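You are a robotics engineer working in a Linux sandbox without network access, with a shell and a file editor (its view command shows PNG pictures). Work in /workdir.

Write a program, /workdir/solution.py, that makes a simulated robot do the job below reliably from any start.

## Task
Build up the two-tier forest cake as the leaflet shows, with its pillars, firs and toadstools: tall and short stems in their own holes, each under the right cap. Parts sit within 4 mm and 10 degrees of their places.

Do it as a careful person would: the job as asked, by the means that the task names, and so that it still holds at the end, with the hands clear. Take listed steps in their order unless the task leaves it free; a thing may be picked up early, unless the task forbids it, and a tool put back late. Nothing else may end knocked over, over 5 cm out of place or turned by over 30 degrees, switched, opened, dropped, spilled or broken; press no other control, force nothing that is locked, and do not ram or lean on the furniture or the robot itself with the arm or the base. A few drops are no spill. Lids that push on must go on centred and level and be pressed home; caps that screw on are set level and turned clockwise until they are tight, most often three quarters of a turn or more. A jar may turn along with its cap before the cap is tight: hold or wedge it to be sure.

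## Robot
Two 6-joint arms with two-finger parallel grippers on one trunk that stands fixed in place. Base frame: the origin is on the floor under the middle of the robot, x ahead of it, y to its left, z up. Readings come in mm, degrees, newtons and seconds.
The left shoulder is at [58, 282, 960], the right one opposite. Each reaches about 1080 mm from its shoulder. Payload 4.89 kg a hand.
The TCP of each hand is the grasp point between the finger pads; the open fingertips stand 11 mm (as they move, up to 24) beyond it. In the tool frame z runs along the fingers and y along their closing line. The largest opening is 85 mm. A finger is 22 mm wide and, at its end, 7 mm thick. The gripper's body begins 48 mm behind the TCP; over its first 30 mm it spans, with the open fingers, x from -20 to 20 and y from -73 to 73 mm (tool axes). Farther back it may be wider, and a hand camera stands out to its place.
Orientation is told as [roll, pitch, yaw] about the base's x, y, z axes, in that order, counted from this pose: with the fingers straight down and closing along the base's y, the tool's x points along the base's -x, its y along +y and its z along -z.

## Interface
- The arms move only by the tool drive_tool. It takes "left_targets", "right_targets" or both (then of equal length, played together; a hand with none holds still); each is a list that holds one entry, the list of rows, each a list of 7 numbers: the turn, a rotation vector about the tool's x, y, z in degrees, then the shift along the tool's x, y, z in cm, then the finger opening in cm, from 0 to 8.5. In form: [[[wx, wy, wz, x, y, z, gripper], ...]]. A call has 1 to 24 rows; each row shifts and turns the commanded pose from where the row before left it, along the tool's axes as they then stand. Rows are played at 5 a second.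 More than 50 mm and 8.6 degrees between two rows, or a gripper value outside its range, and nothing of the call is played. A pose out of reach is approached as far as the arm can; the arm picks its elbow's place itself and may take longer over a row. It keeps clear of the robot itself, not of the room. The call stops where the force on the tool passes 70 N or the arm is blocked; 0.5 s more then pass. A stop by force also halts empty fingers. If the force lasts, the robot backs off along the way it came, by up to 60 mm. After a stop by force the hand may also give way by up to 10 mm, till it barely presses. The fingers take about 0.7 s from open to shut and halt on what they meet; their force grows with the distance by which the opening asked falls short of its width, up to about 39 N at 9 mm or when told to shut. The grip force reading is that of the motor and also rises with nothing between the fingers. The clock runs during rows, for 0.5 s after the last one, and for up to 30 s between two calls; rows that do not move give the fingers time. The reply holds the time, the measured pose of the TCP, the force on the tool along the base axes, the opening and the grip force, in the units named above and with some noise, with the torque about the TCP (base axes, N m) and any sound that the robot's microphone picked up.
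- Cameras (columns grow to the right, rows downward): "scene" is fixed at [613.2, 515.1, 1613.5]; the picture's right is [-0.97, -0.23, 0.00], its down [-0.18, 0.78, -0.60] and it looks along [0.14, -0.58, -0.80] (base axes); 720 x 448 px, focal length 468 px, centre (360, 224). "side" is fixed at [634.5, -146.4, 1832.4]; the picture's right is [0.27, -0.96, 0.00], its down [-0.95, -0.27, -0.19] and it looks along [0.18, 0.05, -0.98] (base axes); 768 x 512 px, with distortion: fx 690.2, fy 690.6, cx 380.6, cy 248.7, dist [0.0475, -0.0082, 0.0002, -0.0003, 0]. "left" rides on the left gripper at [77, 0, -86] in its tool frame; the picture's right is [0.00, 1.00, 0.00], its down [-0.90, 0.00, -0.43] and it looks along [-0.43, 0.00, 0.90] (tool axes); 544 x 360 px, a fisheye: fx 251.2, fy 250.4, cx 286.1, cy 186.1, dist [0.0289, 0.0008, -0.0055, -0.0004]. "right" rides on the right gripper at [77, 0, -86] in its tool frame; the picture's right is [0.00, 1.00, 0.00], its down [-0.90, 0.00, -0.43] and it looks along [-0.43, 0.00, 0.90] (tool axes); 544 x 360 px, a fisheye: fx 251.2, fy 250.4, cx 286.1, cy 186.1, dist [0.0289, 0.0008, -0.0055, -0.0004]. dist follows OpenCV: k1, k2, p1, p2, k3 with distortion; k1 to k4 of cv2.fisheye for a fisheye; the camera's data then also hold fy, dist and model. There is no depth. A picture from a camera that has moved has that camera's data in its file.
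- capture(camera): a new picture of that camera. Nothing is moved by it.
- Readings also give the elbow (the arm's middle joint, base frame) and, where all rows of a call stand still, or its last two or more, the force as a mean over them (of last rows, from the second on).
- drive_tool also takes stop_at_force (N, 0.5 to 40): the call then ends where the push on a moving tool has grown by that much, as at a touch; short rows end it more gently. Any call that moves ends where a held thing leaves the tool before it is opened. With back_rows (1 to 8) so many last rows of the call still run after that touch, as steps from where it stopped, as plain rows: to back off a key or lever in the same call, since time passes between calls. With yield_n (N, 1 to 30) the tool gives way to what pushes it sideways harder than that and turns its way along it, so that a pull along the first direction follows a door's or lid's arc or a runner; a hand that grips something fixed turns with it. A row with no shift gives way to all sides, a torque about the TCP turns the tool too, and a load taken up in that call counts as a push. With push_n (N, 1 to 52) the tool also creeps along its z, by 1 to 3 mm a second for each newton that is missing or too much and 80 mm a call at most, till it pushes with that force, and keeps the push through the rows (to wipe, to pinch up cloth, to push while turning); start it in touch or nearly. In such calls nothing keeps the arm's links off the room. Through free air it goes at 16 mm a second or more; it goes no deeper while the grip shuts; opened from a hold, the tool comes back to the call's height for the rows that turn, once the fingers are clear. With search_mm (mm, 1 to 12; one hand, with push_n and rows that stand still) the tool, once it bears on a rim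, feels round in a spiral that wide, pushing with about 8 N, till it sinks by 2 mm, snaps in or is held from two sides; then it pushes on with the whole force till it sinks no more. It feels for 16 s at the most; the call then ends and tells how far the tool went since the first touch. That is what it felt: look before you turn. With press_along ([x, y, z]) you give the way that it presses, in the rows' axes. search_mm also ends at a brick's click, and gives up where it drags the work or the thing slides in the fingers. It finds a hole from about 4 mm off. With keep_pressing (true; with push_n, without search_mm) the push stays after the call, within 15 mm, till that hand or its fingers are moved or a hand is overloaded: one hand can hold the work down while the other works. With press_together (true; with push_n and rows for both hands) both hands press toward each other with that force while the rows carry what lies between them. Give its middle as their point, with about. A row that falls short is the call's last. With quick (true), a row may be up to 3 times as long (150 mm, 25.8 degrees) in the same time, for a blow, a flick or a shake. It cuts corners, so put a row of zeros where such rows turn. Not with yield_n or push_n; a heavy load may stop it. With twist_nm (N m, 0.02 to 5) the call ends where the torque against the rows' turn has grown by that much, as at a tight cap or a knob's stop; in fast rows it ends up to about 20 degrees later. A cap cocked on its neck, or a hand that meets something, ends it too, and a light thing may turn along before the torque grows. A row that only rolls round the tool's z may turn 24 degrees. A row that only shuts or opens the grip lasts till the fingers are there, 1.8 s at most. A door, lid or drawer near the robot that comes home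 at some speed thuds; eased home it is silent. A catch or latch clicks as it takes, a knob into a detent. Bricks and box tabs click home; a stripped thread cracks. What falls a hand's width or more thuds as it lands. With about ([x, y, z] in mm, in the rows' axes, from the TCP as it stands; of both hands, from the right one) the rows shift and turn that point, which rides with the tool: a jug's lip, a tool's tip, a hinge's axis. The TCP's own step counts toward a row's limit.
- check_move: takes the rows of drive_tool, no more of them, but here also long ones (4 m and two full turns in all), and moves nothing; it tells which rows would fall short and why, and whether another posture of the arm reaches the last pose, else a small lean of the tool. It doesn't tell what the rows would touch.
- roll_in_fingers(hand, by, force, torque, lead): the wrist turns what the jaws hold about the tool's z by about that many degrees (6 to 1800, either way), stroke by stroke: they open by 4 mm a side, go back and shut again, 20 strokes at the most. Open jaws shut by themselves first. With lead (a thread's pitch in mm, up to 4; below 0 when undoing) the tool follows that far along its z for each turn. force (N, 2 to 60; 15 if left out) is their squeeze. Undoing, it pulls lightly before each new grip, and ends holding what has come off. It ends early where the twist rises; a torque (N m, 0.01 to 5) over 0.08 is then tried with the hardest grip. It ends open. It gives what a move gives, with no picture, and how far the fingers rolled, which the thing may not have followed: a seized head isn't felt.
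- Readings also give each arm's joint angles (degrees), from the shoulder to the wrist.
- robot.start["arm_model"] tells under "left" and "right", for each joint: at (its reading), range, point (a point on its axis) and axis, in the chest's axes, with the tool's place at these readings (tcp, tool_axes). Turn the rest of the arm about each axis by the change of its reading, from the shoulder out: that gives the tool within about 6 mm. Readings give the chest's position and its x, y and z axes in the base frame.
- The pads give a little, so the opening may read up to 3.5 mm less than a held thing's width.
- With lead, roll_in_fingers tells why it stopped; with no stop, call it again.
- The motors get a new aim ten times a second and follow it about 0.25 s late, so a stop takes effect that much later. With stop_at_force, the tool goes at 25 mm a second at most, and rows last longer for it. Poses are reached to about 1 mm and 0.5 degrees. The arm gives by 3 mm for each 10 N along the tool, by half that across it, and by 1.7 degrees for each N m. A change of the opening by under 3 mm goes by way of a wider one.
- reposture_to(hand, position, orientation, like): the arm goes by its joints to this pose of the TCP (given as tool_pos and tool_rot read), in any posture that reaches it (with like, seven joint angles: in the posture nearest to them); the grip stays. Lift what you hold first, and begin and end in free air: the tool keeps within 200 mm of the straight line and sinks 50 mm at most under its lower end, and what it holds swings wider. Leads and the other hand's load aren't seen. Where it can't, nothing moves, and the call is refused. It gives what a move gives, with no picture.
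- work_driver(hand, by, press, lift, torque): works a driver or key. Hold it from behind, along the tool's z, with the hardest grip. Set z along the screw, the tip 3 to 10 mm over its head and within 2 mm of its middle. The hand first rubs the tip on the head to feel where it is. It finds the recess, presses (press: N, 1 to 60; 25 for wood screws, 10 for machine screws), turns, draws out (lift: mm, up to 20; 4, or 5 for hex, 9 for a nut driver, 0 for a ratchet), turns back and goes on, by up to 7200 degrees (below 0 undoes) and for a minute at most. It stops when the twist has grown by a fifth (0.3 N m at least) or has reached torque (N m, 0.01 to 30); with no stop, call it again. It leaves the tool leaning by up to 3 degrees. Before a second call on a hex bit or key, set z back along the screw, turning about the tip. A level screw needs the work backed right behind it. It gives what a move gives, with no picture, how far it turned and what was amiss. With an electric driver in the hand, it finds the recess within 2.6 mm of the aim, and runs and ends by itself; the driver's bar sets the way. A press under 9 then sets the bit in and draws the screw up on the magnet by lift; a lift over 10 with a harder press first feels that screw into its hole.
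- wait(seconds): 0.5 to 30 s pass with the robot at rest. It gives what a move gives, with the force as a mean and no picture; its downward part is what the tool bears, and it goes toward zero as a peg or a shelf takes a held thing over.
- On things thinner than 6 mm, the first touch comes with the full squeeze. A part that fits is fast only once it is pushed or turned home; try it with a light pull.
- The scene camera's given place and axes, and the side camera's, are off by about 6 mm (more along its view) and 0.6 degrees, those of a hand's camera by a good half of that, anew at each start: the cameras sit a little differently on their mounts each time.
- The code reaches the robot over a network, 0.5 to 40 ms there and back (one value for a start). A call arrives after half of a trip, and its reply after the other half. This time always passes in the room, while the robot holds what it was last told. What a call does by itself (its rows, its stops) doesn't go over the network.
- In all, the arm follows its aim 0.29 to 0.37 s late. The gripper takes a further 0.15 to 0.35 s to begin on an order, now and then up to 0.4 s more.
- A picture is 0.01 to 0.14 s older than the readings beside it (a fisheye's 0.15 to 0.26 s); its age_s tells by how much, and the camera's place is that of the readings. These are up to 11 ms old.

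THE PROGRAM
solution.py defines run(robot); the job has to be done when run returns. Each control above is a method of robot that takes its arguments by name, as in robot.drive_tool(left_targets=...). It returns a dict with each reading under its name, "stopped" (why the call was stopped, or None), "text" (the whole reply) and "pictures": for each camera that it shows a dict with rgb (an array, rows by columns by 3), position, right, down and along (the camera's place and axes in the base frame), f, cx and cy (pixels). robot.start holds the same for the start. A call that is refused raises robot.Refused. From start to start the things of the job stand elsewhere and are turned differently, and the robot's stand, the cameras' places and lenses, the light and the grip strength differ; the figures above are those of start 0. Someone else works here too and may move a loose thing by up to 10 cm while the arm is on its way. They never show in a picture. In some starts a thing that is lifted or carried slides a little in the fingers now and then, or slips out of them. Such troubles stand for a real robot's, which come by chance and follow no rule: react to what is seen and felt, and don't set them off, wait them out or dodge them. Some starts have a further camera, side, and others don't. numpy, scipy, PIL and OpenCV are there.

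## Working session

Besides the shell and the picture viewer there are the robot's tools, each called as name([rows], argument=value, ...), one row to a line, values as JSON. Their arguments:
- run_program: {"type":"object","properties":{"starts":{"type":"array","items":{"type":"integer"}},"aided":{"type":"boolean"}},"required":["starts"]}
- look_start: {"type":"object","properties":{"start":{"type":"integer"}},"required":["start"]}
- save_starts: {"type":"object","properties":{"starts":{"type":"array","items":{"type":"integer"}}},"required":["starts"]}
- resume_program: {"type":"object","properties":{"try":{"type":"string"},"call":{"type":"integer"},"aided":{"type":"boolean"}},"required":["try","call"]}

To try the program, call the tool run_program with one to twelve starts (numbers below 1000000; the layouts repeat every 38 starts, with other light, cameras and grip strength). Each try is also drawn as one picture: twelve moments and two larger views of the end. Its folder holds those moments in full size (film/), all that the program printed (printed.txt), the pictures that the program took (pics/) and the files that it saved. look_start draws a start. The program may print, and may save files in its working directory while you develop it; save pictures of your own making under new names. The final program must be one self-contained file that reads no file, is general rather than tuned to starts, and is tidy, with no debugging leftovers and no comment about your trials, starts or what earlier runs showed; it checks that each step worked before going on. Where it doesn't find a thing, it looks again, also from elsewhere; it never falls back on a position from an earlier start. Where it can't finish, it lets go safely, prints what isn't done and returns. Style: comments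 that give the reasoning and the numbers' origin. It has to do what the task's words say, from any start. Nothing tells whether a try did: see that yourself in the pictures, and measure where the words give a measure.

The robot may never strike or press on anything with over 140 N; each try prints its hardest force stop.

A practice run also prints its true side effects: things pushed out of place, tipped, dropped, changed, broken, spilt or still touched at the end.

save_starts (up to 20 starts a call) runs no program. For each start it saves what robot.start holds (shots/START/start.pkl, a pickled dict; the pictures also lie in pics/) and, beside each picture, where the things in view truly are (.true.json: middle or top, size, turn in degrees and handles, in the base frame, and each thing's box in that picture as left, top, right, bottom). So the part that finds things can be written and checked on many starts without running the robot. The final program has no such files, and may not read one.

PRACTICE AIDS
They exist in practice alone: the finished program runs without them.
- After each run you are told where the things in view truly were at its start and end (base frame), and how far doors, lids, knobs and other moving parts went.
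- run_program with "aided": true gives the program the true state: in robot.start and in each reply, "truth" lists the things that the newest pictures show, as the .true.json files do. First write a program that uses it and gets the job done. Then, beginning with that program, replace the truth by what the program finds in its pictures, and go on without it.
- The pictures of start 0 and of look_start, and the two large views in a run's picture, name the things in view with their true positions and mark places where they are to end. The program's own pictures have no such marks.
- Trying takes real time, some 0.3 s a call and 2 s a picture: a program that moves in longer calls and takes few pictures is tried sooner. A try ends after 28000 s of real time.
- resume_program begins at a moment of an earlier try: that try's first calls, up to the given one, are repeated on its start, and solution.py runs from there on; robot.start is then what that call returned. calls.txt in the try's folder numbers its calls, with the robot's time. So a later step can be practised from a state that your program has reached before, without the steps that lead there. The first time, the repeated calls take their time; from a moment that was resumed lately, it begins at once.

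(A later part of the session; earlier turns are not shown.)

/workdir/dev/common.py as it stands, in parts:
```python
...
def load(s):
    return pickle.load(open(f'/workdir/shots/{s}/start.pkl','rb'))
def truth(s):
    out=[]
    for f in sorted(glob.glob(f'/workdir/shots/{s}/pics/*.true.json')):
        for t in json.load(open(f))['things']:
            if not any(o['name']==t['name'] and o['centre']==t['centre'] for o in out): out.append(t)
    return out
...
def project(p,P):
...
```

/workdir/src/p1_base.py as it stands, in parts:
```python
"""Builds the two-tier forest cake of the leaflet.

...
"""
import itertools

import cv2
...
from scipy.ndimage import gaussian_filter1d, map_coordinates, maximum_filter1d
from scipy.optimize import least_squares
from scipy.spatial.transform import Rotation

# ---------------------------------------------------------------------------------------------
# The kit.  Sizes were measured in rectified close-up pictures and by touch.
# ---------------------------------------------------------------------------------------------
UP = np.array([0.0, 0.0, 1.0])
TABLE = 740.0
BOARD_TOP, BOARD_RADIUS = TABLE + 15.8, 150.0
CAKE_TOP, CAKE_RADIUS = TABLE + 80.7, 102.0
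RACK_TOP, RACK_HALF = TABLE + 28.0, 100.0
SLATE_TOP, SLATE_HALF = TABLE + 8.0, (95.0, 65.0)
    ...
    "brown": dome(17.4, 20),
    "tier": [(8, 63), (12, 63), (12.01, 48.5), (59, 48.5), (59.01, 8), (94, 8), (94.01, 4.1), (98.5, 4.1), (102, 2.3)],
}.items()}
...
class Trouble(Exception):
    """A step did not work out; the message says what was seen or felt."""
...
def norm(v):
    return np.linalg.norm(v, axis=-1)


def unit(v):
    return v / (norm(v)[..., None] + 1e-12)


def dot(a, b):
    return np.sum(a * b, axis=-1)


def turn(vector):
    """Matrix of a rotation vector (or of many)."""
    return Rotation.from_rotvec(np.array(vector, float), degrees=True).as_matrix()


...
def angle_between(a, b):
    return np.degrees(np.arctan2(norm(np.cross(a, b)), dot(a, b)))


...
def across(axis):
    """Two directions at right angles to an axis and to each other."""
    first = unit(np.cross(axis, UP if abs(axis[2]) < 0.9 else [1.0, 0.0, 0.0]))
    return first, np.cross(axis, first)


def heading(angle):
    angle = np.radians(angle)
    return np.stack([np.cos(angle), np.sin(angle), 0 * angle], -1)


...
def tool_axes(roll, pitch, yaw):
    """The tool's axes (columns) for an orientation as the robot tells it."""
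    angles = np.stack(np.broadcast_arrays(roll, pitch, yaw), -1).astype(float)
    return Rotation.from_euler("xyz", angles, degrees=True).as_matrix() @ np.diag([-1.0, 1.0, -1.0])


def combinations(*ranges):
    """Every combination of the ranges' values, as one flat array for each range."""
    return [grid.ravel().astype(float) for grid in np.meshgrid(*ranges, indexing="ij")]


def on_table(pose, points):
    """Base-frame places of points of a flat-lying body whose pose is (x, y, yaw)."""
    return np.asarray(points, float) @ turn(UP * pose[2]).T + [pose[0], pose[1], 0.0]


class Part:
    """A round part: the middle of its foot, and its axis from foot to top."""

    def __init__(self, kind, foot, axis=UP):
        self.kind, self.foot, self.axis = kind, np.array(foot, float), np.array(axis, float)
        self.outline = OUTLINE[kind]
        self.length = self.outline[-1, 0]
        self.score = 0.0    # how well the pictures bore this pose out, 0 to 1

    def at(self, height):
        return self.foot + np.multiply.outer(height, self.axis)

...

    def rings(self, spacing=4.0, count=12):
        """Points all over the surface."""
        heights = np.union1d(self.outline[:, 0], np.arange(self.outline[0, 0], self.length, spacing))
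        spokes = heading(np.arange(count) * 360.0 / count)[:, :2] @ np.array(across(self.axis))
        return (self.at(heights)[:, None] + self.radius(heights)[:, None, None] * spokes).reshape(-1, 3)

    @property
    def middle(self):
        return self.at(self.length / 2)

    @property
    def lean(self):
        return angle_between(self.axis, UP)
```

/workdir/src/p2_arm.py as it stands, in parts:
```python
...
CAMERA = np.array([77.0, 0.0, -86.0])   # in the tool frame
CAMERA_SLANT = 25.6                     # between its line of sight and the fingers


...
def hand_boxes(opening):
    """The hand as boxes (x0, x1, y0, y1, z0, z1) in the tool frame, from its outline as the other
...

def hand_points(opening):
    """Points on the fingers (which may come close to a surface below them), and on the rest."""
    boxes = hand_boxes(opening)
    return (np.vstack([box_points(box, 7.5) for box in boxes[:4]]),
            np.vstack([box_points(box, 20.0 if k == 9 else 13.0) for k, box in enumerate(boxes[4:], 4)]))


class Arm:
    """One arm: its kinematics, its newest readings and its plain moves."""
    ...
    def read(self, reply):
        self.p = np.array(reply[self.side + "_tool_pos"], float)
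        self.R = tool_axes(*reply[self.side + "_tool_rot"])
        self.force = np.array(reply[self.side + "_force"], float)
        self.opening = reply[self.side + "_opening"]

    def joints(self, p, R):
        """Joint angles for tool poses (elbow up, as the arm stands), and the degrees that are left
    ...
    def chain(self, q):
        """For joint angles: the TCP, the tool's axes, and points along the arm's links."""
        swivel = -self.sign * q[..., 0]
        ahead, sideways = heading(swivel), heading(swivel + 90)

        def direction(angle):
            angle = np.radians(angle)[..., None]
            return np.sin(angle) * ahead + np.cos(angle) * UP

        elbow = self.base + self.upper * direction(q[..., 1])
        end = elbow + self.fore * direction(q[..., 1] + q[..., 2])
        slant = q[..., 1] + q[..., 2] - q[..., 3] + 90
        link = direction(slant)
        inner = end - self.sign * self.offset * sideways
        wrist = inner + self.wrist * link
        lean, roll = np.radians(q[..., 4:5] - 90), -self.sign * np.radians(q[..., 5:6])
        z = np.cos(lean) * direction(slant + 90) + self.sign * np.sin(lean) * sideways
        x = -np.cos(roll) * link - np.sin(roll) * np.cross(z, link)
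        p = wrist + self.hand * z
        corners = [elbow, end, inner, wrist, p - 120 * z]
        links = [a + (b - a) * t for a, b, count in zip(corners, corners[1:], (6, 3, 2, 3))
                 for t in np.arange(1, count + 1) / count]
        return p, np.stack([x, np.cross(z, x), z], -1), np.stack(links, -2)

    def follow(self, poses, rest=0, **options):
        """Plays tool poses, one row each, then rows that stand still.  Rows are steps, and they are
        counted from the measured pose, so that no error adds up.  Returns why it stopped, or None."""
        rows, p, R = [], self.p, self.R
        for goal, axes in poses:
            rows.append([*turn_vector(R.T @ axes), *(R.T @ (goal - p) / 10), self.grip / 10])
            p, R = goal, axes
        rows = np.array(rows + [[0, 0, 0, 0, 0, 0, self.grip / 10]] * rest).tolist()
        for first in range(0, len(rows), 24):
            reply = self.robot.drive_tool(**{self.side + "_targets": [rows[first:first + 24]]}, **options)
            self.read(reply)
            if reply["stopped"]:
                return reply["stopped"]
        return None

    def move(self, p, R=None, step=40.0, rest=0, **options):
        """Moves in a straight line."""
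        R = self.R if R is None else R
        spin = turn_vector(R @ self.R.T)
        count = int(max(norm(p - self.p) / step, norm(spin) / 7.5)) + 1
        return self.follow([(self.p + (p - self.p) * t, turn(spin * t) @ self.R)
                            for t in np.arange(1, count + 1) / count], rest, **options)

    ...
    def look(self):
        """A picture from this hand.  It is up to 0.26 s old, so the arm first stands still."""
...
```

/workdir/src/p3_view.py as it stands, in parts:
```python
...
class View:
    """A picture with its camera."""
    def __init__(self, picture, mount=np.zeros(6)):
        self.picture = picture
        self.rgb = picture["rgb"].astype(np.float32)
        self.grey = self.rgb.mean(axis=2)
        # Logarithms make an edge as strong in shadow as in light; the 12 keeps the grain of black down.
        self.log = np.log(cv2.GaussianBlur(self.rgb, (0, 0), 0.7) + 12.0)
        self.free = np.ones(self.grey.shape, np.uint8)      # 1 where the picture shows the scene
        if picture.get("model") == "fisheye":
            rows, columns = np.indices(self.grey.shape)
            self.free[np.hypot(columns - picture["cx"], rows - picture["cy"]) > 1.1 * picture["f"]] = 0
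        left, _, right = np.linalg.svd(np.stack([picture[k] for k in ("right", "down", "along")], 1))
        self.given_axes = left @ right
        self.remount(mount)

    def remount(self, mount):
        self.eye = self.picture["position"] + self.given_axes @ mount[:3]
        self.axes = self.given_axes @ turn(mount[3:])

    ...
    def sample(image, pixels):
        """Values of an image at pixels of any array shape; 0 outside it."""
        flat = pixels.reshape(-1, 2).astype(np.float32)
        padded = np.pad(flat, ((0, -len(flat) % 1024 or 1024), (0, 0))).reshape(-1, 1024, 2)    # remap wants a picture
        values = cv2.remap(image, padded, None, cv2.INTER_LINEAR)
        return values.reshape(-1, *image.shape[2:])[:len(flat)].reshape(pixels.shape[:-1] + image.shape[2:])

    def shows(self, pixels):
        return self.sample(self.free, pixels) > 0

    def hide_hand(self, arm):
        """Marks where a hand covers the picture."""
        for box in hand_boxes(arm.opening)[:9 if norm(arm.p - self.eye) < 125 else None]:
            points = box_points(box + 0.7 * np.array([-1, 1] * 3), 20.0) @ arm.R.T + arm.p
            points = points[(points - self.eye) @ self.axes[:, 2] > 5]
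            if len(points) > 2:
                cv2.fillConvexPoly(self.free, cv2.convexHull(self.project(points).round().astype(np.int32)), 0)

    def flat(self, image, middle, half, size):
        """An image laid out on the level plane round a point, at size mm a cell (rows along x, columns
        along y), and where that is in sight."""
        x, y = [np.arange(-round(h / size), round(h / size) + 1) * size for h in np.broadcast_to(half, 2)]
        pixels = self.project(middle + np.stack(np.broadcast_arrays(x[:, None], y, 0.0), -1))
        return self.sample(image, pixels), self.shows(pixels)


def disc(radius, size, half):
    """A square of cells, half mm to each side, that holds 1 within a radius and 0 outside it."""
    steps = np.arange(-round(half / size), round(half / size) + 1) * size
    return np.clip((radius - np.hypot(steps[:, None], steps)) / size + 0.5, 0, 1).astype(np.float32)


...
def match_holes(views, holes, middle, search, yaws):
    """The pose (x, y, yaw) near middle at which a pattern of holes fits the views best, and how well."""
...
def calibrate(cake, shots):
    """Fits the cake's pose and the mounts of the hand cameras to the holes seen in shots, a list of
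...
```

View /workdir/v/a.png

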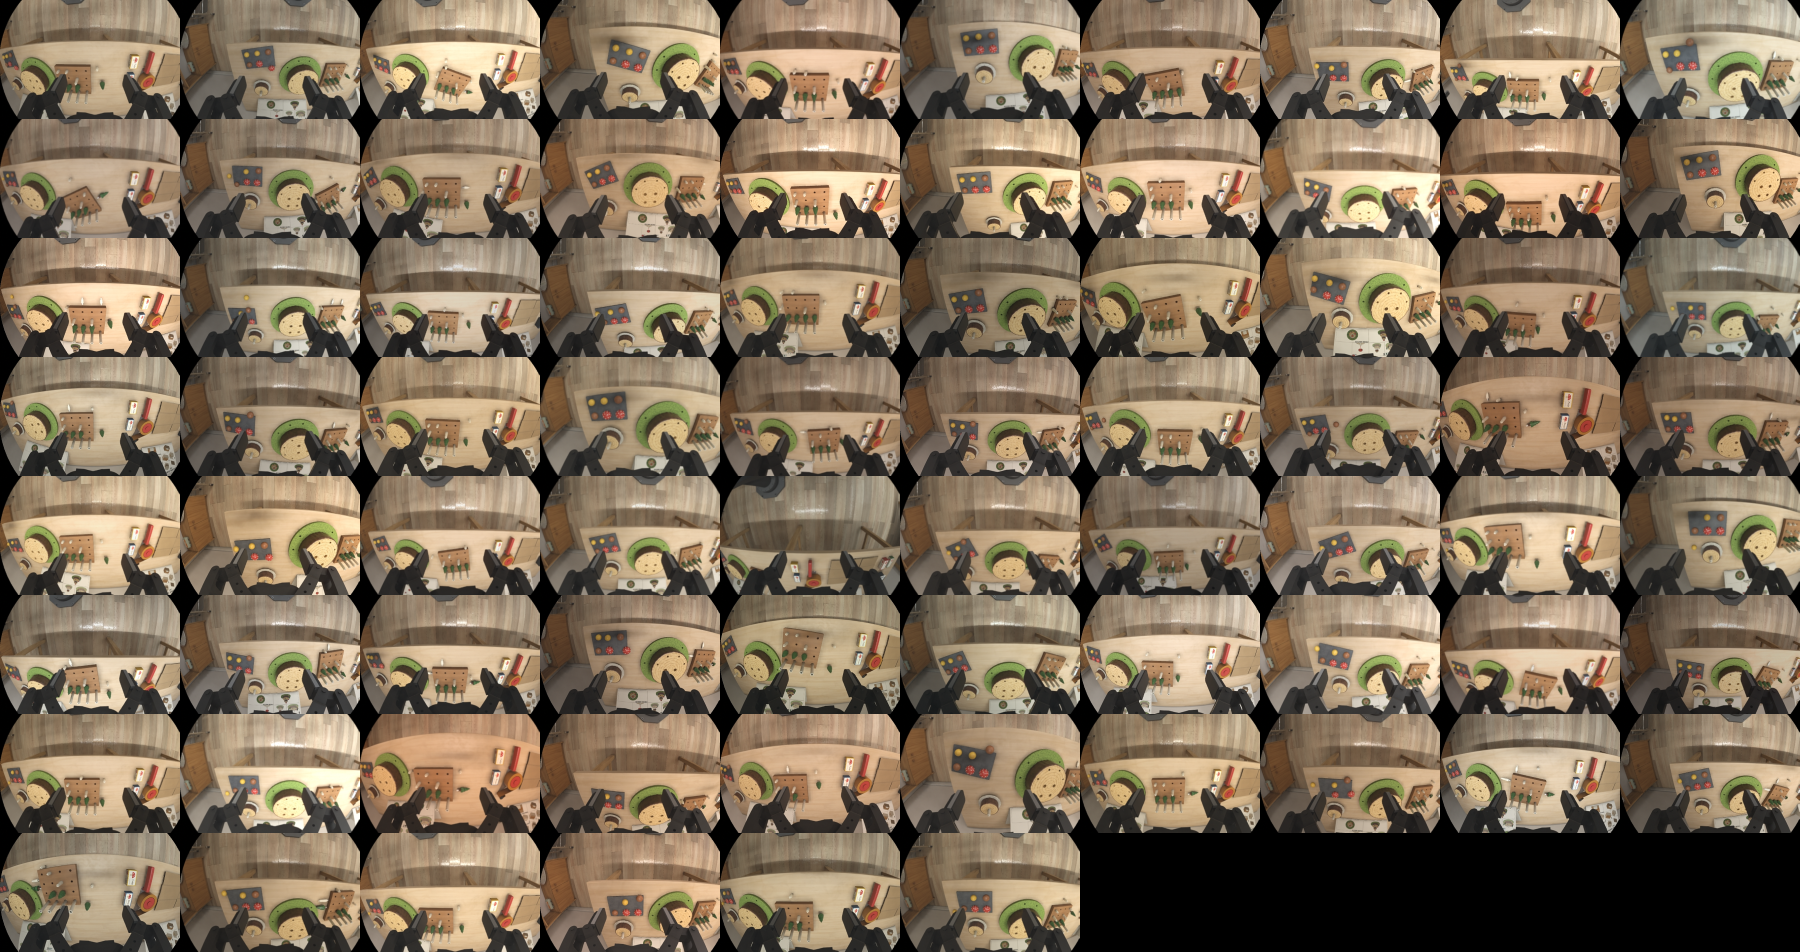

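```bash
cd /workdir; python3 - <<'E'
import re
s=open('src/p1_base.py').read()
s=s.replace("from scipy.optimize import least_squares\n","from scipy.optimize import least_squares\nfrom scipy.spatial import cKDTree\n")
s=s.replace('''    "tier": [(8, 63)''','''    "cake": [(0, BOARD_RADIUS), (BOARD_TOP - TABLE, BOARD_RADIUS), (BOARD_TOP - TABLE + 0.01, CAKE_RADIUS),
             (CAKE_TOP - TABLE, CAKE_RADIUS)],
    "tier": [(8, 63)''')
s=s.replace('''    def rings(self, spacing=4.0, count=12):
        """Points all over the surface."""
        heights = np.union1d(self.outline[:, 0], np.arange(self.outline[0, 0], self.length, spacing))
        spokes = heading(np.arange(count) * 360.0 / count)[:, :2] @ np.array(across(self.axis))
        return (self.at(heights)[:, None] + self.radius(heights)[:, None, None] * spokes).reshape(-1, 3)
''','''    def rings(self, spacing=4.0, count=12):
        """Rings of points all over the surface."""
        heights = np.union1d(self.outline[:, 0], np.arange(self.outline[0, 0], self.length, spacing))
        spokes = heading(np.arange(count) * 360.0 / count)[:, :2] @ np.array(across(self.axis))
        return self.at(heights)[:, None] + self.radius(heights)[:, None, None] * spokes

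    def blocks(self, eye, points):
        """Which lines from an eye to points pass through the part.  Each stretch of the outline is a
        cone, inside which a quadratic in the line's parameter is negative."""
        start, way = eye - self.foot, points - eye
        height, rise = start @ self.axis, (way @ self.axis)[:, None] + 1e-9
        start, way = start - height * self.axis, way - rise * self.axis
        heights, radii = self.outline.T
        slope = np.diff(radii) / np.diff(heights)
        crossings = (heights - height) / rise
        first = np.maximum(np.minimum(crossings[:, :-1], crossings[:, 1:]), 0.0)
        last = np.minimum(np.maximum(crossings[:, :-1], crossings[:, 1:]), 1.0)
        radius, growth = radii[:-1] + slope * (height - heights[:-1]), slope * rise
        a, b = dot(way, way)[:, None] - growth ** 2, (way @ start)[:, None] - radius * growth
        t = np.stack([first, last, np.clip(-b / (a + 1e-12), first, last)])
        return np.any(((a * t + 2 * b) * t + start @ start < radius ** 2) & (first < last), axis=(0, 2))

    def contour(self, eye, spacing=2.0):
        """The points that make the part's silhouette as an eye sees it, and their outward normals."""
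        height = (eye - self.foot) @ self.axis
        toward = eye - self.at(height)
        front = unit(toward + 1e-6 * across(self.axis)[0])
        side = np.cross(self.axis, front)
        # On the flanks, where the surface runs along the line of sight.
        heights, radii = self.outline.T
        lengths = np.r_[0, np.cumsum(np.hypot(np.diff(heights), np.diff(radii)))]
        steps = np.arange(spacing / 2, lengths[-1], spacing)
        h, r = np.interp(steps, lengths, heights), np.interp(steps, lengths, radii)
        slope = (np.diff(radii) / np.diff(heights))[np.searchsorted(lengths, steps) - 1]
        cosine = (r - slope * (h - height)) / (norm(toward) + 1e-6)
        h, r, slope, cosine = (np.tile(v[abs(cosine) < 1], 2)[:, None] for v in (h, r, slope, cosine))
        spokes = cosine * front + np.sqrt(1 - cosine ** 2) * np.repeat([[1], [-1]], len(h) // 2, axis=0) * side
        points, normals = [self.foot + h * self.axis + r * spokes], [unit(spokes - slope * self.axis)]
        # On the rims; which way is out there is left to the test below.
        counts = np.ceil(2 * np.pi * radii / spacing).astype(int)
        spokes = heading(np.concatenate([np.arange(n) * 360.0 / n for n in counts]))[:, :2] @ [front, side]
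        rims = self.at(np.repeat(heights, counts)) + np.repeat(radii, counts)[:, None] * spokes
        out = unit(np.cross(np.cross(self.axis, spokes), rims - eye))
        points, normals = np.vstack(points + [rims, rims]), np.vstack(normals + [out, -out])
        keep = ~self.blocks(eye, 2 * (points + 0.15 * normals) - eye)
        return points[keep], normals[keep]
''')
s=s.replace('''class Part:
''','''def boxes_block(boxes, origin, axes, eye, points):
    """Which lines from an eye to points pass through boxes (x0, x1, y0, y1, z0, z1) of some frame."""
    start, way = (eye - origin) @ axes, (points - eye) @ axes + 1e-9
    crossings = (boxes.reshape(-1, 3, 2) - start[:, None]) / way[:, None, :, None]
    first, last = crossings.min(axis=3).max(axis=2), crossings.max(axis=3).min(axis=2)
    return np.any(np.maximum(first, 0.0) < np.minimum(last, 1.0), axis=1)


class Part:
''')
open('src/p1_base.py','w').write(s)

s=open('src/p2_arm.py').read()
s=s.replace('''def hand_points(opening):''','''@functools.lru_cache(maxsize=None)
def hand_points(opening):''')
s=s.replace('''    def follow(self, poses''','''    def body(self, p, R, opening):
        """For tool poses: points on the fingers, and on the rest of the hand and the arm."""
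        fingers, rest = (points @ np.swapaxes(R, -1, -2) + p[..., None, :] for points in hand_points(round(opening)))
        links = self.chain(self.joints(p, R)[0])[2]
        shell = links[..., None, :] + LINK_RADIUS * np.vstack([np.eye(3), -np.eye(3)])
        return fingers, np.concatenate([rest, shell.reshape(*links.shape[:-2], -1, 3)], axis=-2)

    def follow(self, poses''')
s=s.replace('''p - 120 * z]''','''p - 200 * z]''').replace("(6, 3, 2, 3)","(8, 3, 2, 2)")
s=s.replace('''CAMERA_SLANT = 25.6                     # between its line of sight and the fingers
''','''CAMERA_AXES = turn([0.0, -25.6, 0.0]) @ turn([0.0, 0.0, 90.0])     # its right, down and along
LINK_RADIUS = 50.0
''')
open('src/p2_arm.py','w').write(s)
s=open('src/p1_base.py').read()
s=s.replace("import itertools\n","import functools\nimport itertools\n")
open('src/p1_base.py','w').write(s)
E
cat > src/p4_bench.py <<'E'
# ---------------------------------------------------------------------------------------------
# What stands on the table
# ---------------------------------------------------------------------------------------------
CELL = 1.5
CORNER = np.array([450.0, -900.0])      # of the grid of heights, which covers what the arms reach
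GRID = np.stack(np.indices((640, 1200)), -1) * CELL + CORNER
MARGINS = (1.5, 3.0, 4.5, 7.5, 12.0, 18.0)


def cells(points):
    index = ((points[..., :2] - CORNER) / CELL + 0.5).astype(np.int32)
    return index[..., 0].clip(0, GRID.shape[0] - 1), index[..., 1].clip(0, GRID.shape[1] - 1)


class Relief:
    """The height of everything on the table, widened by each of the margins.  The hand comes and
    goes straight up and down, so a pose is free if all of the hand is above the relief."""

    def __init__(self, heights):
        self.levels = []
        for step in np.diff(MARGINS, prepend=0.0):
            heights = cv2.dilate(heights, (disc(step, CELL, step) > 0.2).astype(np.uint8))
            self.levels.append(heights)

    def room(self, fingers, rest):
        """How much room the hand has, from 0 (none) to 4.  The fingers, whose place is known best, get
        by with the smaller margins, and with 1 mm under their tips."""
        at_fingers, at_rest = cells(fingers), cells(rest)
        return sum(np.all(fingers[..., 2] > self.levels[k][at_fingers] + 1.0, axis=-1)
                   & np.all(rest[..., 2] > self.levels[k + 2][at_rest] + MARGINS[k + 2], axis=-1) for k in range(4))

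    def lift(self, points):
        """How far points have to rise to clear everything by the widest margin."""
        return np.max(self.levels[-1][cells(points)] + MARGINS[-1] - points[..., 2], axis=-1)


class Bench:
    """The things of the job, as far as they have been found."""

    def __init__(self):
        self.cake = self.rack = self.slate = None   # poses (x, y, yaw)
        self.loose = []         # parts that are still to be built in
        self.built = {}         # the others, by their seat
        self.surveyed = False

    def trays(self):
        return [(pose, np.broadcast_to(half, 2), top) for pose, half, top in
                ((self.slate, SLATE_HALF, SLATE_TOP), (self.rack, RACK_HALF, RACK_TOP)) if pose is not None]

    def parts(self, without=()):
        return [part for part in self.loose + list(self.built.values()) if part not in without]

    def floor(self, points):
        """The height of the surface that a thing would rest on at these places."""
        x, y = points[..., 0], points[..., 1]
        height = np.full(x.shape, TABLE, np.float32)
        for pose, half, top in self.trays():
            c, s, _ = heading(pose[2])
            u, v = x - pose[0], y - pose[1]
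            height[(abs(c * u + s * v) < half[0]) & (abs(c * v - s * u) < half[1])] = top
        if self.cake is not None:
            distance = np.hypot(x - self.cake[0], y - self.cake[1])
            height[distance < BOARD_RADIUS] = BOARD_TOP
            height[distance < CAKE_RADIUS] = CAKE_TOP
        return height

    def hidden(self, eye, points, without=()):
        """Which points something on the table hides from an eye."""
        hidden = np.zeros(len(points), bool)
        for part in self.parts(without) + [Part("cake", [*self.cake[:2], TABLE - 0.5])]:
            # Only a part near the lines of sight needs the full test.
            reach = np.hypot(part.length / 2, part.outline[:, 1].max())
            if len(points) and norm(np.cross(unit(points - eye), part.middle - eye)).min() < reach:
                hidden |= part.blocks(eye, points)
        for pose, half, top in self.trays():
            box = np.array([-half[0], half[0], -half[1], half[1], TABLE, top - 0.5])
            hidden |= boxes_block(box, on_table(pose, np.zeros(3)), turn(UP * pose[2]), eye, points)
        return hidden

    def relief(self, without=()):
        heights = self.floor(GRID)
        slices = [np.vstack(pair) for part in self.parts(without) for rings in [part.rings(3.0, 24)]
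                  for pair in zip(rings, rings[1:])]
        layer = np.zeros_like(heights)
        for points in sorted(slices, key=lambda points: points[:, 2].max()):
            cv2.fillConvexPoly(layer, cv2.convexHull(np.stack(cells(points)[::-1], -1)), points[:, 2].max())
        heights = np.maximum(heights, layer)
        # Away from the job's things the table has not been looked at closely, so it counts as taken:
        # by boxes and the like, and behind the cake by the leaflet, which leans back and is 280 high.
        known = heights > TABLE
        for part in without:
            known[cells(part.rings())] = True
        distance = CELL * cv2.distanceTransform((~known).astype(np.uint8), cv2.DIST_L2, 5)
        behind = GRID[..., 0].astype(np.float32) - (self.cake[0] + 185.0 if self.cake is not None else 900.0)
        unknown = np.maximum(np.clip(2 * (distance - 90), 0, 65), np.clip(2 * np.minimum(behind, distance - 15), 0, 280))
        if not self.surveyed:
            unknown = np.maximum(unknown, 120.0)    # as high as a pillar in the rack
        return Relief(np.maximum(heights, TABLE + unknown).astype(np.float32))


# ---------------------------------------------------------------------------------------------
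# Getting about
# ---------------------------------------------------------------------------------------------
ARM_GAP = 35.0      # kept between the two arms
SLACK = 4.0         # degrees kept from the joints' ends


class Rig:
    """The two arms over the bench."""

    def __init__(self, robot):
        self.robot = robot
        self.arms = [Arm(robot, "left"), Arm(robot, "right")]
        self.bench = Bench()

    def other(self, arm):
        return self.arms[arm is self.arms[0]]

    def cloud(self, arm, p, R):
        """Points all over an arm and what it holds."""
        points = list(arm.body(p, R, arm.opening))
        if arm.held:
            points.append(arm.held.rings(8.0, 8).reshape(-1, 3) @ np.swapaxes(R, -1, -2) + p[..., None, :])
        return np.concatenate(points, axis=-2)

    def near_other(self, arm, points):
        other = self.other(arm)
        tree = cKDTree(self.cloud(other, other.p, other.R))
        return np.isfinite(tree.query(points.reshape(-1, 3), distance_upper_bound=ARM_GAP)[0]).any()

    def route(self, arm, p, R, relief):
        """Poses that lead from above the arm's pose to above a goal, or None.  The joints turn evenly,
        so none runs into its end; the hand rises once, as far as it has to, and sinks once."""
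        t = np.linspace(0, 1, 90)[:, None]
        direct = (1 - t) * arm.joints(arm.p, arm.R)[0] + t * arm.joints(p, R)[0]
        for tuck in (0.0, 20.0, 45.0):     # bending the elbow on the way draws the hand in
            places, axes, _ = arm.chain(direct + tuck * np.sin(np.pi * t) * [0, -0.5, 1, 0.5, 0, 0])
            heights = np.maximum(places[:, 2] + relief.lift(self.cloud(arm, places, axes)),
                                 np.linspace(arm.p[2], p[2], len(t)))
            heights = maximum_filter1d(heights, 3)
            places[:, 2] = np.minimum(np.maximum.accumulate(heights), np.maximum.accumulate(heights[::-1])[::-1])
            if arm.joints(places, axes)[1].min() > 0:
                return places, axes
        return None

    def travel(self, arm, p, R, relief=None, descend=True):
        """Takes a hand to a pose, or to the end of the route straight above it."""
        relief = relief or self.bench.relief()
        route = self.route(arm, p, R, relief)
        if route is None:
            raise Trouble(f"the {arm.side} arm finds no way to {p.round()}")
        places, axes = route
        swept = self.cloud(arm, np.vstack([places[::3], places[-1], p]), np.concatenate([axes[::3], [R, R]]))
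        if self.near_other(arm, swept) and not self.parked(self.other(arm)):
            self.park(self.other(arm))
        # Rows of at most 35 mm and 7.5 degrees; the robot rounds corners, which the margins allow for.
        rotations = Rotation.from_matrix(axes)
        turns = np.degrees((rotations[1:] * rotations[:-1].inv()).magnitude())
        clock = np.r_[0, np.cumsum(np.maximum(norm(np.diff(places, axis=0)) / 35, turns / 7.5) + 1e-6)]
        ticks = np.linspace(0, clock[-1], int(clock[-1]) + 2)[1:]
        rows = zip(np.stack([np.interp(ticks, clock, v) for v in places.T], -1), Slerp(clock, rotations)(ticks).as_matrix())
        stop = (places[0, 2] - arm.p[2] > 2 and arm.move(places[0])) or arm.follow(rows)
        if stop or norm(arm.p - places[-1]) > 8:
            raise Trouble(f"the {arm.side} arm was held up on its way: {stop}")
        if descend and places[-1, 2] - p[2] > 2:
            arm.move(p, R)

    @staticmethod
    def rest_place(arm):
        return np.array([480.0, arm.sign * 520.0, 1050.0])

    def parked(self, arm):
        return norm(arm.p - self.rest_place(arm)) < 20

    def park(self, arm):
        if not self.parked(arm):
            self.travel(arm, self.rest_place(arm), tool_axes(0, 0, 0))

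    def shoot(self, arm):
        """A picture from a hand where it stands, with the hands that may hide things in it."""
        view = arm.look()
        view.hands = [(hand_boxes(a.opening)[:9 if a is arm else None], a.p, a.R) for a in self.arms]
        return view

    def vantage(self, arm, points, cost, distance=200.0, without=(), relief=None):
        """A tool pose from which the arm's camera sees points, or None.  cost rates the directions from
        the points to the camera; 1 weighs as much as a degree off the ideal direction."""
        relief = relief or self.bench.relief()
        other, target = self.other(arm), points.mean(axis=0)
        azimuth, elevation, twist, off, stretch = combinations(
            np.arange(0, 360, 15), (-15, 0, 15, 30, 45, 60, 75, 89), np.arange(0, 360, 30), (-22, 0), (1.0, 1.3))
        outward = heading(azimuth) * np.cos(np.radians(elevation))[:, None] + np.outer(np.sin(np.radians(elevation)), UP)
        right = heading(azimuth + 90)
        aim = np.stack([right, np.cross(right, outward), -outward], -1)
        # The target shows in the picture's middle or above it, away from the fingers.
        R = aim @ turn(np.outer(twist, UP)) @ turn(np.outer(off, [1, 0, 0])) @ CAMERA_AXES.T
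        eyes = target + distance * stretch[:, None] * outward
        p = eyes - R @ CAMERA
        q, slack = arm.joints(p, R)
        costs = (cost(outward) + 60 * (stretch - 1) + 0.06 * abs(q - arm.joints(arm.p, arm.R)[0]).max(axis=1)
                 + 0.5 * np.maximum(angle_between(R[..., 2], -UP) - 60, 0))
        usable = (slack > 2 * SLACK) & (relief.lift((p + 24 * R[..., 2])[:, None]) < 0)
        best, sight = (np.inf, None), {}
        for k in np.flatnonzero(usable)[np.argsort(costs[usable])]:
            if costs[k] > best[0]:
                break
            key = tuple(eyes[k].round())
            if key not in sight:
                hidden = self.bench.hidden(eyes[k], points, without)
                sight[key] = np.mean(hidden | boxes_block(hand_boxes(other.opening), other.p, other.R, eyes[k], points))
            total = costs[k] + 150 * sight[key]
            if total < best[0]:
                cloud = self.cloud(arm, p[k], R[k])
                if relief.lift(cloud) < 0 and not (other.held and self.near_other(arm, cloud)):
                    best = (total, (p[k], R[k]))
        return best[1]

    def observe(self, arm, points, cost, distance=200.0, without=()):
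        """Takes an arm's camera to where it sees points well, and returns its picture."""
        relief = self.bench.relief()
        pose = self.vantage(arm, points, cost, distance, without, relief)
        if pose is None:
            raise Trouble(f"the {arm.side} camera cannot get to see {points.mean(axis=0).round()}")
        self.travel(arm, *pose, relief)
        return self.shoot(arm)


def looking_from(azimuth, elevation):
    """A cost for Rig.vantage that asks for one direction."""
    ideal = heading(azimuth) * np.cos(np.radians(elevation)) + UP * np.sin(np.radians(elevation))
    return lambda outward: angle_between(outward, ideal)
E
sed -i 's/from scipy.spatial.transform import Rotation$/from scipy.spatial.transform import Rotation, Slerp/' src/p1_base.py
cat > dev/env.py <<'E'
"""exec's the source parts into one namespace, for offline work."""
import sys,os,time;sys.path.insert(0,'/workdir/dev')
from common import load,save,pickle,glob,truth,json
for _f in sorted(glob.glob('/workdir/src/p[0-9]*.py')): exec(compile(open(_f).read(),_f,'exec'))
np.set_printoptions(precision=2,suppress=True,linewidth=200)
class Rb:
    def __init__(s,n): s.start=load(n)
E
cat > dev/t2.py <<'E'
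exec(open('/workdir/dev/env.py').read())
print(CAMERA_AXES.T)
ims=[]
for s in range(38):
    st=load(s);t=[x for x in truth(s) if x['name']=='forest cake'][0]['centre']
    views=[View(st['pictures'][c]) for c in st['pictures']]
    r=Rb(s)
    for a in (Arm(r,'left'),Arm(r,'right')): views[list(st['pictures']).index(a.side)].hide_hand(a)
    out=[]
    for v in views:
        g=v.log[...,1]-(v.log[...,0]+v.log[...,2])/2
        gr=v.log[...,1]-v.log[...,0]
        pts=np.array([*t[:2],BOARD_TOP])+heading(np.arange(0,360,5))*138
        px=v.project(pts);ok=v.shows(px)&~Part('cake',[*t[:2],739]).blocks(v.eye,pts)
        im,seen=v.flat(v.log,np.array([850,0,TABLE]),(200,500),5)
        tab=np.median(im[seen],axis=0)
        c=np.median(v.sample(v.log,px)[ok],axis=0)-tab if ok.any() else np.zeros(3)
        out.append(np.r_[tab[1],tab[1]-tab[0],tab[1]-tab[2],c[1],c[1]-c[0],c[1]-c[2]])
    print(s,*out[:3])
E
python3 dev/t2.py
```

```text
[[ 0.    1.    0.  ]
 [-0.9   0.   -0.43]
 [-0.43  0.    0.9 ]]
0 [ 4.95 -0.13  0.2  -0.06  0.24  0.3 ] [ 5.06 -0.1   0.22 -0.03  0.25  0.3 ] [ 5.04 -0.12  0.23 -0.04  0.26  0.32]
1 [ 5.11 -0.14  0.29  0.03  0.24  0.26] [ 5.11 -0.14  0.27  0.07  0.28  0.31] [ 5.19 -0.14  0.26  0.09  0.28  0.31]
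2 [ 5.47 -0.11  0.19 -0.06  0.2   0.26] [ 5.16 -0.1   0.21 -0.04  0.23  0.29] [ 5.1  -0.19  0.27  0.03  0.27  0.29]
3 [ 5.   -0.2   0.22 -0.09  0.24  0.35] [ 5.22 -0.12  0.21 -0.05  0.25  0.33] [ 5.05 -0.16  0.22 -0.08  0.27  0.34]
4 [ 5.1  -0.1   0.21 -0.05  0.24  0.33] [ 5.23 -0.06  0.2   0.02  0.25  0.32] [ 5.19 -0.13  0.23  0.    0.26  0.35]
5 [ 4.9  -0.15  0.23 -0.06  0.22  0.27] [ 5.06 -0.12  0.2  -0.06  0.26  0.33] [ 4.99 -0.13  0.21 -0.07  0.25  0.31]
6 [ 4.98 -0.11  0.19 -0.19  0.15  0.16] [ 5.1  -0.18  0.25 -0.12  0.26  0.34] [ 5.01 -0.15  0.23 -0.07  0.27  0.33]
7 [ 5.22 -0.16  0.25  0.    0.25  0.34] [ 5.25 -0.15  0.27  0.02  0.25  0.33] [ 5.21 -0.19  0.27  0.05  0.27  0.33]
8 [ 5.15 -0.14  0.23 -0.08  0.26  0.33] [ 5.39 -0.13  0.19 -0.08  0.23  0.36] [ 5.28 -0.15  0.21 -0.05  0.25  0.36]
9 [ 5.11 -0.18  0.26 -0.05  0.22  0.3 ] [ 5.18 -0.15  0.26 -0.05  0.26  0.35] [ 5.15 -0.18  0.28 -0.02  0.23  0.33]
10 [ 5.12 -0.14  0.28 -0.04  0.24  0.28] [ 5.16 -0.11  0.24  0.01  0.28  0.3 ] [ 5.09 -0.18  0.31  0.06  0.28  0.27]
11 [ 4.99 -0.08  0.17 -0.29  0.11 -0.12] [ 5.17 -0.1   0.22  0.03  0.25  0.33] [ 5.07 -0.13  0.22  0.07  0.26  0.31]
12 [ 4.93 -0.17  0.24 -0.09  0.26  0.3 ] [ 4.91 -0.13  0.23 -0.04  0.26  0.32] [ 5.09 -0.15  0.26 -0.07  0.26  0.33]
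13 [ 5.14 -0.14  0.24 -0.19  0.24  0.34] [ 5.21 -0.12  0.26 -0.03  0.26  0.32] [ 4.99 -0.14  0.3   0.01  0.26  0.32]
14 [ 4.91 -0.16  0.23 -0.06  0.23  0.26] [ 5.14 -0.06  0.17 -0.06  0.26  0.34] [ 4.9  -0.17  0.26 -0.02  0.25  0.3 ]
15 [ 4.97 -0.13  0.24 -0.    0.22  0.28] [ 5.02 -0.13  0.26  0.01  0.27  0.29] [ 5.04 -0.1   0.25  0.07  0.25  0.3 ]
16 [ 4.91 -0.13  0.24 -0.06  0.23  0.34] [ 5.06 -0.12  0.23 -0.02  0.26  0.32] [ 5.07 -0.15  0.26 -0.03  0.26  0.34]
17 [ 4.93 -0.16  0.21  0.02  0.24  0.28] [ 5.05 -0.16  0.23 -0.05  0.26  0.33] [ 4.9  -0.16  0.27  0.06  0.26  0.29]
18 [ 4.89 -0.15  0.22 -0.06  0.27  0.32] [ 5.03 -0.14  0.21 -0.09  0.27  0.33] [ 5.06 -0.13  0.25  0.02  0.26  0.32]
19 [ 5.01 -0.15  0.18 -0.24  0.19  0.28] [ 4.96 -0.16  0.23 -0.06  0.26  0.33] [ 4.93 -0.21  0.27 -0.07  0.26  0.33]
20 [ 5.18 -0.16  0.25 -0.02  0.25  0.34] [ 5.2  -0.16  0.29  0.02  0.25  0.32] [ 5.19 -0.13  0.28  0.03  0.25  0.33]
21 [ 5.17 -0.12  0.23 -0.07  0.26  0.32] [ 5.2  -0.12  0.23 -0.05  0.26  0.35] [ 5.17 -0.14  0.21 -0.03  0.26  0.36]
22 [ 4.81 -0.14  0.22 -0.05  0.25  0.32] [ 5.12 -0.15  0.24 -0.09  0.26  0.32] [ 5.05 -0.11  0.24 -0.14  0.26  0.29]
23 [ 5.06 -0.13  0.22 -0.01  0.23  0.34] [ 5.15 -0.12  0.21 -0.02  0.25  0.33] [ 4.87 -0.12  0.19 -0.02  0.25  0.33]
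24 [ 5.23 -0.12  0.2  -0.09  0.25  0.34] [ 5.16 -0.09  0.24 -0.04  0.25  0.32] [ 5.22 -0.12  0.24 -0.04  0.25  0.31]
25 [ 5.01 -0.11  0.18 -0.01  0.26  0.32] [ 5.12 -0.11  0.23  0.05  0.26  0.29] [ 5.09 -0.13  0.23  0.11  0.3   0.3 ]
26 [ 5.12 -0.15  0.24 -0.05  0.18  0.06] [ 5.07 -0.15  0.21 -0.06  0.25  0.34] [ 5.15 -0.13  0.21 -0.07  0.25  0.35]
27 [ 4.9  -0.18  0.28 -0.02  0.25  0.29] [ 5.09 -0.1   0.26 -0.02  0.26  0.3 ] [ 5.03 -0.11  0.28  0.    0.25  0.31]
28 [ 5.19 -0.11  0.19 -0.02  0.26  0.33] [ 5.27 -0.12  0.21 -0.04  0.25  0.34] [ 5.22 -0.11  0.21 -0.03  0.26  0.33]
29 [ 5.18 -0.14  0.24  0.01  0.23  0.31] [ 5.02 -0.14  0.22 -0.04  0.26  0.35] [ 5.1  -0.15  0.28  0.02  0.25  0.29]
30 [ 5.05 -0.15  0.25 -0.05  0.27  0.33] [ 5.46 -0.09  0.19 -0.14  0.24  0.34] [ 5.16 -0.14  0.24 -0.06  0.26  0.34]
31 [ 4.92 -0.16  0.24 -0.03  0.2   0.26] [ 5.11 -0.19  0.25 -0.12  0.23  0.33] [ 5.01 -0.26  0.29 -0.02  0.26  0.35]
32 [ 4.95 -0.17  0.24  0.03  0.19  0.29] [ 5.01 -0.15  0.24 -0.02  0.25  0.32] [ 5.02 -0.19  0.25 -0.03  0.25  0.31]
33 [ 5.04 -0.14  0.26 -0.07  0.26  0.32] [ 5.02 -0.16  0.29  0.02  0.25  0.3 ] [ 5.08 -0.16  0.26 -0.01  0.27  0.34]
34 [ 5.11 -0.15  0.22 -0.07  0.26  0.33] [ 5.12 -0.13  0.25 -0.01  0.25  0.32] [ 5.18 -0.1   0.2  -0.    0.26  0.34]
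35 [ 4.95 -0.13  0.23 -0.11  0.25  0.32] [ 4.98 -0.17  0.28  0.03  0.28  0.31] [ 5.02 -0.11  0.22 -0.06  0.27  0.31]
36 [ 4.83 -0.2   0.27 -0.05  0.26  0.28] [ 5.1  -0.19  0.27  0.01  0.26  0.34] [ 5.12 -0.16  0.26  0.02  0.26  0.31]
37 [ 5.03 -0.16  0.27 -0.03  0.25  0.29] [ 5.12 -0.13  0.29  0.02  0.27  0.3 ] [ 5.02 -0.12  0.29  0.01  0.27  0.28]
```

```bash
cd /workdir; python3 - <<'E'
s=open('src/p3_view.py').read()
s=s.replace('''        self.remount(mount)

    def remount''','''        self.remount(mount)
        self.hands = []     # (boxes, place, axes) of the hands, which may hide things
        self.maps = {}

    def remount''')
open('src/p3_view.py','w').write(s)
E
cat > dev/rec.py <<'E'

# ---- development only -------------------------------------------------------------------------
import pickle as _pickle, traceback as _tb
class Recorder:
    def __init__(s,robot):
        s._r=robot;s.start=robot.start;s.Refused=robot.Refused;s.log=[]
        _pickle.dump(robot.start,open('start.pk','wb'))
    def __getattr__(s,name):
        f=getattr(s._r,name)
        def call(**kw):
            r=f(**kw)
            q=dict(r);q['pictures']={c:{k:v for k,v in p.items() if k!='rgb'} for c,p in r.get('pictures',{}).items()}
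            s.log.append((name,kw,q));return r
        return call
_run=run
def run(robot):
    r=Recorder(robot)
    try: _run(r)
    except Exception: _tb.print_exc(file=__import__('sys').stdout)
    finally:
        _pickle.dump(r.log,open('log.pk','wb'));print('calls',len(r.log),'pics',sum(n=='capture' for n,_,_ in r.log));print('\n'*2500)
E
cat > dev/survey0.py <<'E'
def table_tint(view):
    image, seen = view.flat(view.log, np.array([850.0, 0.0, TABLE]), (200, 500), 5.0)
    return np.median(image[seen], axis=0)
def find_cake(views):
    middle, half, size = np.array([850.0, 0.0, BOARD_TOP]), (400, 700), 4.0
    green = count = 0
    for view in views:
        c=view.log-table_tint(view)
        like=np.exp(-((c[...,1]-c[...,0]-.25)**2+(c[...,1]-c[...,2]-.32)**2)/(2*.09**2)).astype(np.float32)
        image, seen = view.flat(like, middle, half, size)
        green, count = green + image * seen, count + seen
    ring = disc(BOARD_RADIUS, size, 172) - disc(CAKE_RADIUS + 4, size, 172)
    template = (2 * ring - disc(170, size, 172)) / ring.sum()
    match = cv2.filter2D((green / np.maximum(count, 1)).astype(np.float32), -1, template, borderType=cv2.BORDER_CONSTANT)
    return middle[:2] + size * (np.array(np.unravel_index(match.argmax(), match.shape)) - np.array(match.shape) // 2), match.max()
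def run(robot):
    rig=Rig(robot);B=rig.bench;L,R=rig.arms
    views=[]
    for arm in rig.arms:
        rig.travel(arm,np.array([700,arm.sign*190-90,1060.]),tool_axes(0,0,0))
        views.append(rig.shoot(arm))
    c,score=find_cake(views);print('cake',c,score)
    B.cake=np.array([*c,0.])
    shots=[]
    def at(x,y,z=TABLE): return np.array([[B.cake[0]+x,B.cake[1]+y,z]])
    for arm in rig.arms:
        for az,el in ((180,89),(180,50),(arm.sign*90,50),(arm.sign*20,62)):
            shots.append((arm,rig.observe(arm,at(0,0,CAKE_TOP+1),looking_from(az,el),215)))
        for x,y,az,el in ((-130,230,180,65),(60,230,60,70),(-130,400,135,60),(60,400,90,60),(-30,300,-100,55)):
            shots.append((arm,rig.observe(arm,at(x,arm.sign*y,TABLE+30),looking_from(arm.sign*az,el),260)))
        rig.park(arm)
    pose,score=match_holes([v for _,v in shots[:2]+shots[9:11]],CAKE_HOLES,B.cake,16,np.arange(0,360,2.));print(pose,score)
    print(calibrate(pose,shots[:4]+shots[9:13]),L.mount,R.mount)
    print([t for t in robot.start.get('truth',[]) if t['name']=='forest cake'])
E
cat > dev/build.sh <<'E'
#!/bin/bash
# build.sh [extra files...] : concatenates the source parts
cd /workdir
python3 - "$@" <<'P'
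import sys,glob
parts=[open(f).read().strip('\n') for f in sorted(glob.glob('src/p[0-9]*.py'))+sys.argv[1:]]
open('solution.py','w').write('\n\n\n'.join(parts)+'\n')
P
python3 -c "import ast;ast.parse(open('solution.py').read())" && wc -l solution.py
E
chmod +x dev/build.sh
cat > dev/fake.py <<'E'
"""A kinematic stand-in for the robot: moves are exact, pictures are those of the start."""
class Fake:
    class Refused(Exception): pass
    def __init__(s,n):
        s.start=load(n);s.state={k:v for k,v in s.start.items() if k.startswith(('left_','right_'))};s.n=0;s.rows=0
        s.pose={a:[np.array(s.start[a+'_tool_pos'],float),tool_axes(*s.start[a+'_tool_rot'])] for a in ('left','right')}
    def drive_tool(s,left_targets=None,right_targets=None,**kw):
        s.n+=1
        for a,t in (('left',left_targets),('right',right_targets)):
            if t is None: continue
            p,R=s.pose[a];assert len(t[0])<=24
            for r in t[0]:
                assert norm(np.array(r[3:6]))<=5 and norm(np.array(r[:3]))<=8.6,r
                p=p+R@r[3:6]*10;R=R@turn(r[:3]);s.state[a+'_opening']=r[6]*10;s.rows+=1
            s.pose[a]=[p,R];s.state[a+'_tool_pos']=p
            s.state[a+'_tool_rot']=Rotation.from_matrix(R@np.diag([-1.,1,-1])).as_euler('xyz',degrees=True)
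        return dict(s.state,stopped=None,text='',pictures={})
    def capture(s,camera):
        print('  capture',camera,s.state[camera+'_tool_pos'],s.state[camera+'_tool_rot'],s.n,s.rows,round(time.process_time(),1))
        return dict(s.state,stopped=None,text='',pictures=s.start['pictures'])
E
python3 - <<'E' 2>&1 | tail -40
exec(open('/workdir/dev/env.py').read());exec(open('/workdir/dev/fake.py').read());exec(open('/workdir/dev/survey0.py').read())
run(Fake(34))
E
```

```text
/workdir/src/p4_bench.py:93: RuntimeWarning: overflow encountered in multiply
  distance = CELL * cv2.distanceTransform((~known).astype(np.uint8), cv2.DIST_L2, 5)
  capture left [ 700.    100.   1060.35] [-0.  0.  0.] 2 7 0.5
  capture right [ 700.   -280.   1060.27] [0. 0. 0.] 4 13 0.5
cake [826. -92.] 0.4265263
  capture left [832.6  -60.35 927.37] [-1.11 25.6  74.52] 6 25 0.6
  capture left [772.11 -75.86 915.27] [-21.4  -14.28  27.73] 8 35 0.7
  capture left [887.88 -29.34 934.88] [-40.07 -17.97 -24.68] 10 45 0.7
  capture left [842.07 -64.08 925.99] [  14.48   -0.93 -176.81] 12 66 0.8
  capture left [611.33  66.55 916.75] [ 30.05   3.12 -88.2 ] 14 80 0.8
  capture left [877.82 156.12 921.32] [   7.61   12.43 -147.5 ] 16 90 0.8
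  capture left [648.76 304.72 947.59] [ 15.66 -22.2  -77.61] 18 102 0.9
  capture left [869.86 358.37 913.55] [  14.48   -0.93 -116.81] 20 110 0.9
  capture left [724.55 123.33 916.65] [-30.05   3.12 178.2 ] 22 122 1.0
  capture right [ 874.42 -143.08  947.92] [  0.87   3.1  -44.95] 26 156 1.1
  capture right [775.17 -92.   918.52] [ -0.  -19.4  -0. ] 28 164 1.1
  capture right [ 887.88 -154.66  934.88] [ 40.07 -17.97  24.68] 30 173 1.2
  capture right [849.31 -98.25 928.13] [ -0.   -4.4 165. ] 32 193 1.2
  capture right [ 611.33 -250.55  916.78] [-30.05   3.12  88.2 ] 34 206 1.3
  capture right [ 877.82 -340.12  921.32] [ -7.61  12.43 147.5 ] 36 216 1.3
  capture right [ 648.76 -488.72  947.59] [-15.66 -22.2   77.61] 38 228 1.4
  capture right [ 869.86 -542.37  913.55] [-14.48  -0.93 116.81] 40 236 1.4
  capture right [ 843.1  -291.73  916.65] [-30.05   3.12  13.2 ] 42 252 1.5
[827. -95. 262.] 0.7003934
(array([828.12, -93.17, 262.34]), np.float64(0.06359067466809165)) [ 2.87  0.96 -1.41 -0.01  0.04  0.05] [-2.87 -0.17 -0.28  0.13  0.05 -0.  ]
[]
```

```bash
cd /workdir; sed -i 's/distance = CELL \* cv2.distanceTransform((~known).astype(np.uint8), cv2.DIST_L2, 5)/distance = CELL * cv2.distanceTransform((~known).astype(np.uint8), cv2.DIST_L2, 5).clip(0, 1000)/' src/p4_bench.py; dev/build.sh dev/survey0.py dev/rec.py
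```

```text
857 solution.py
```

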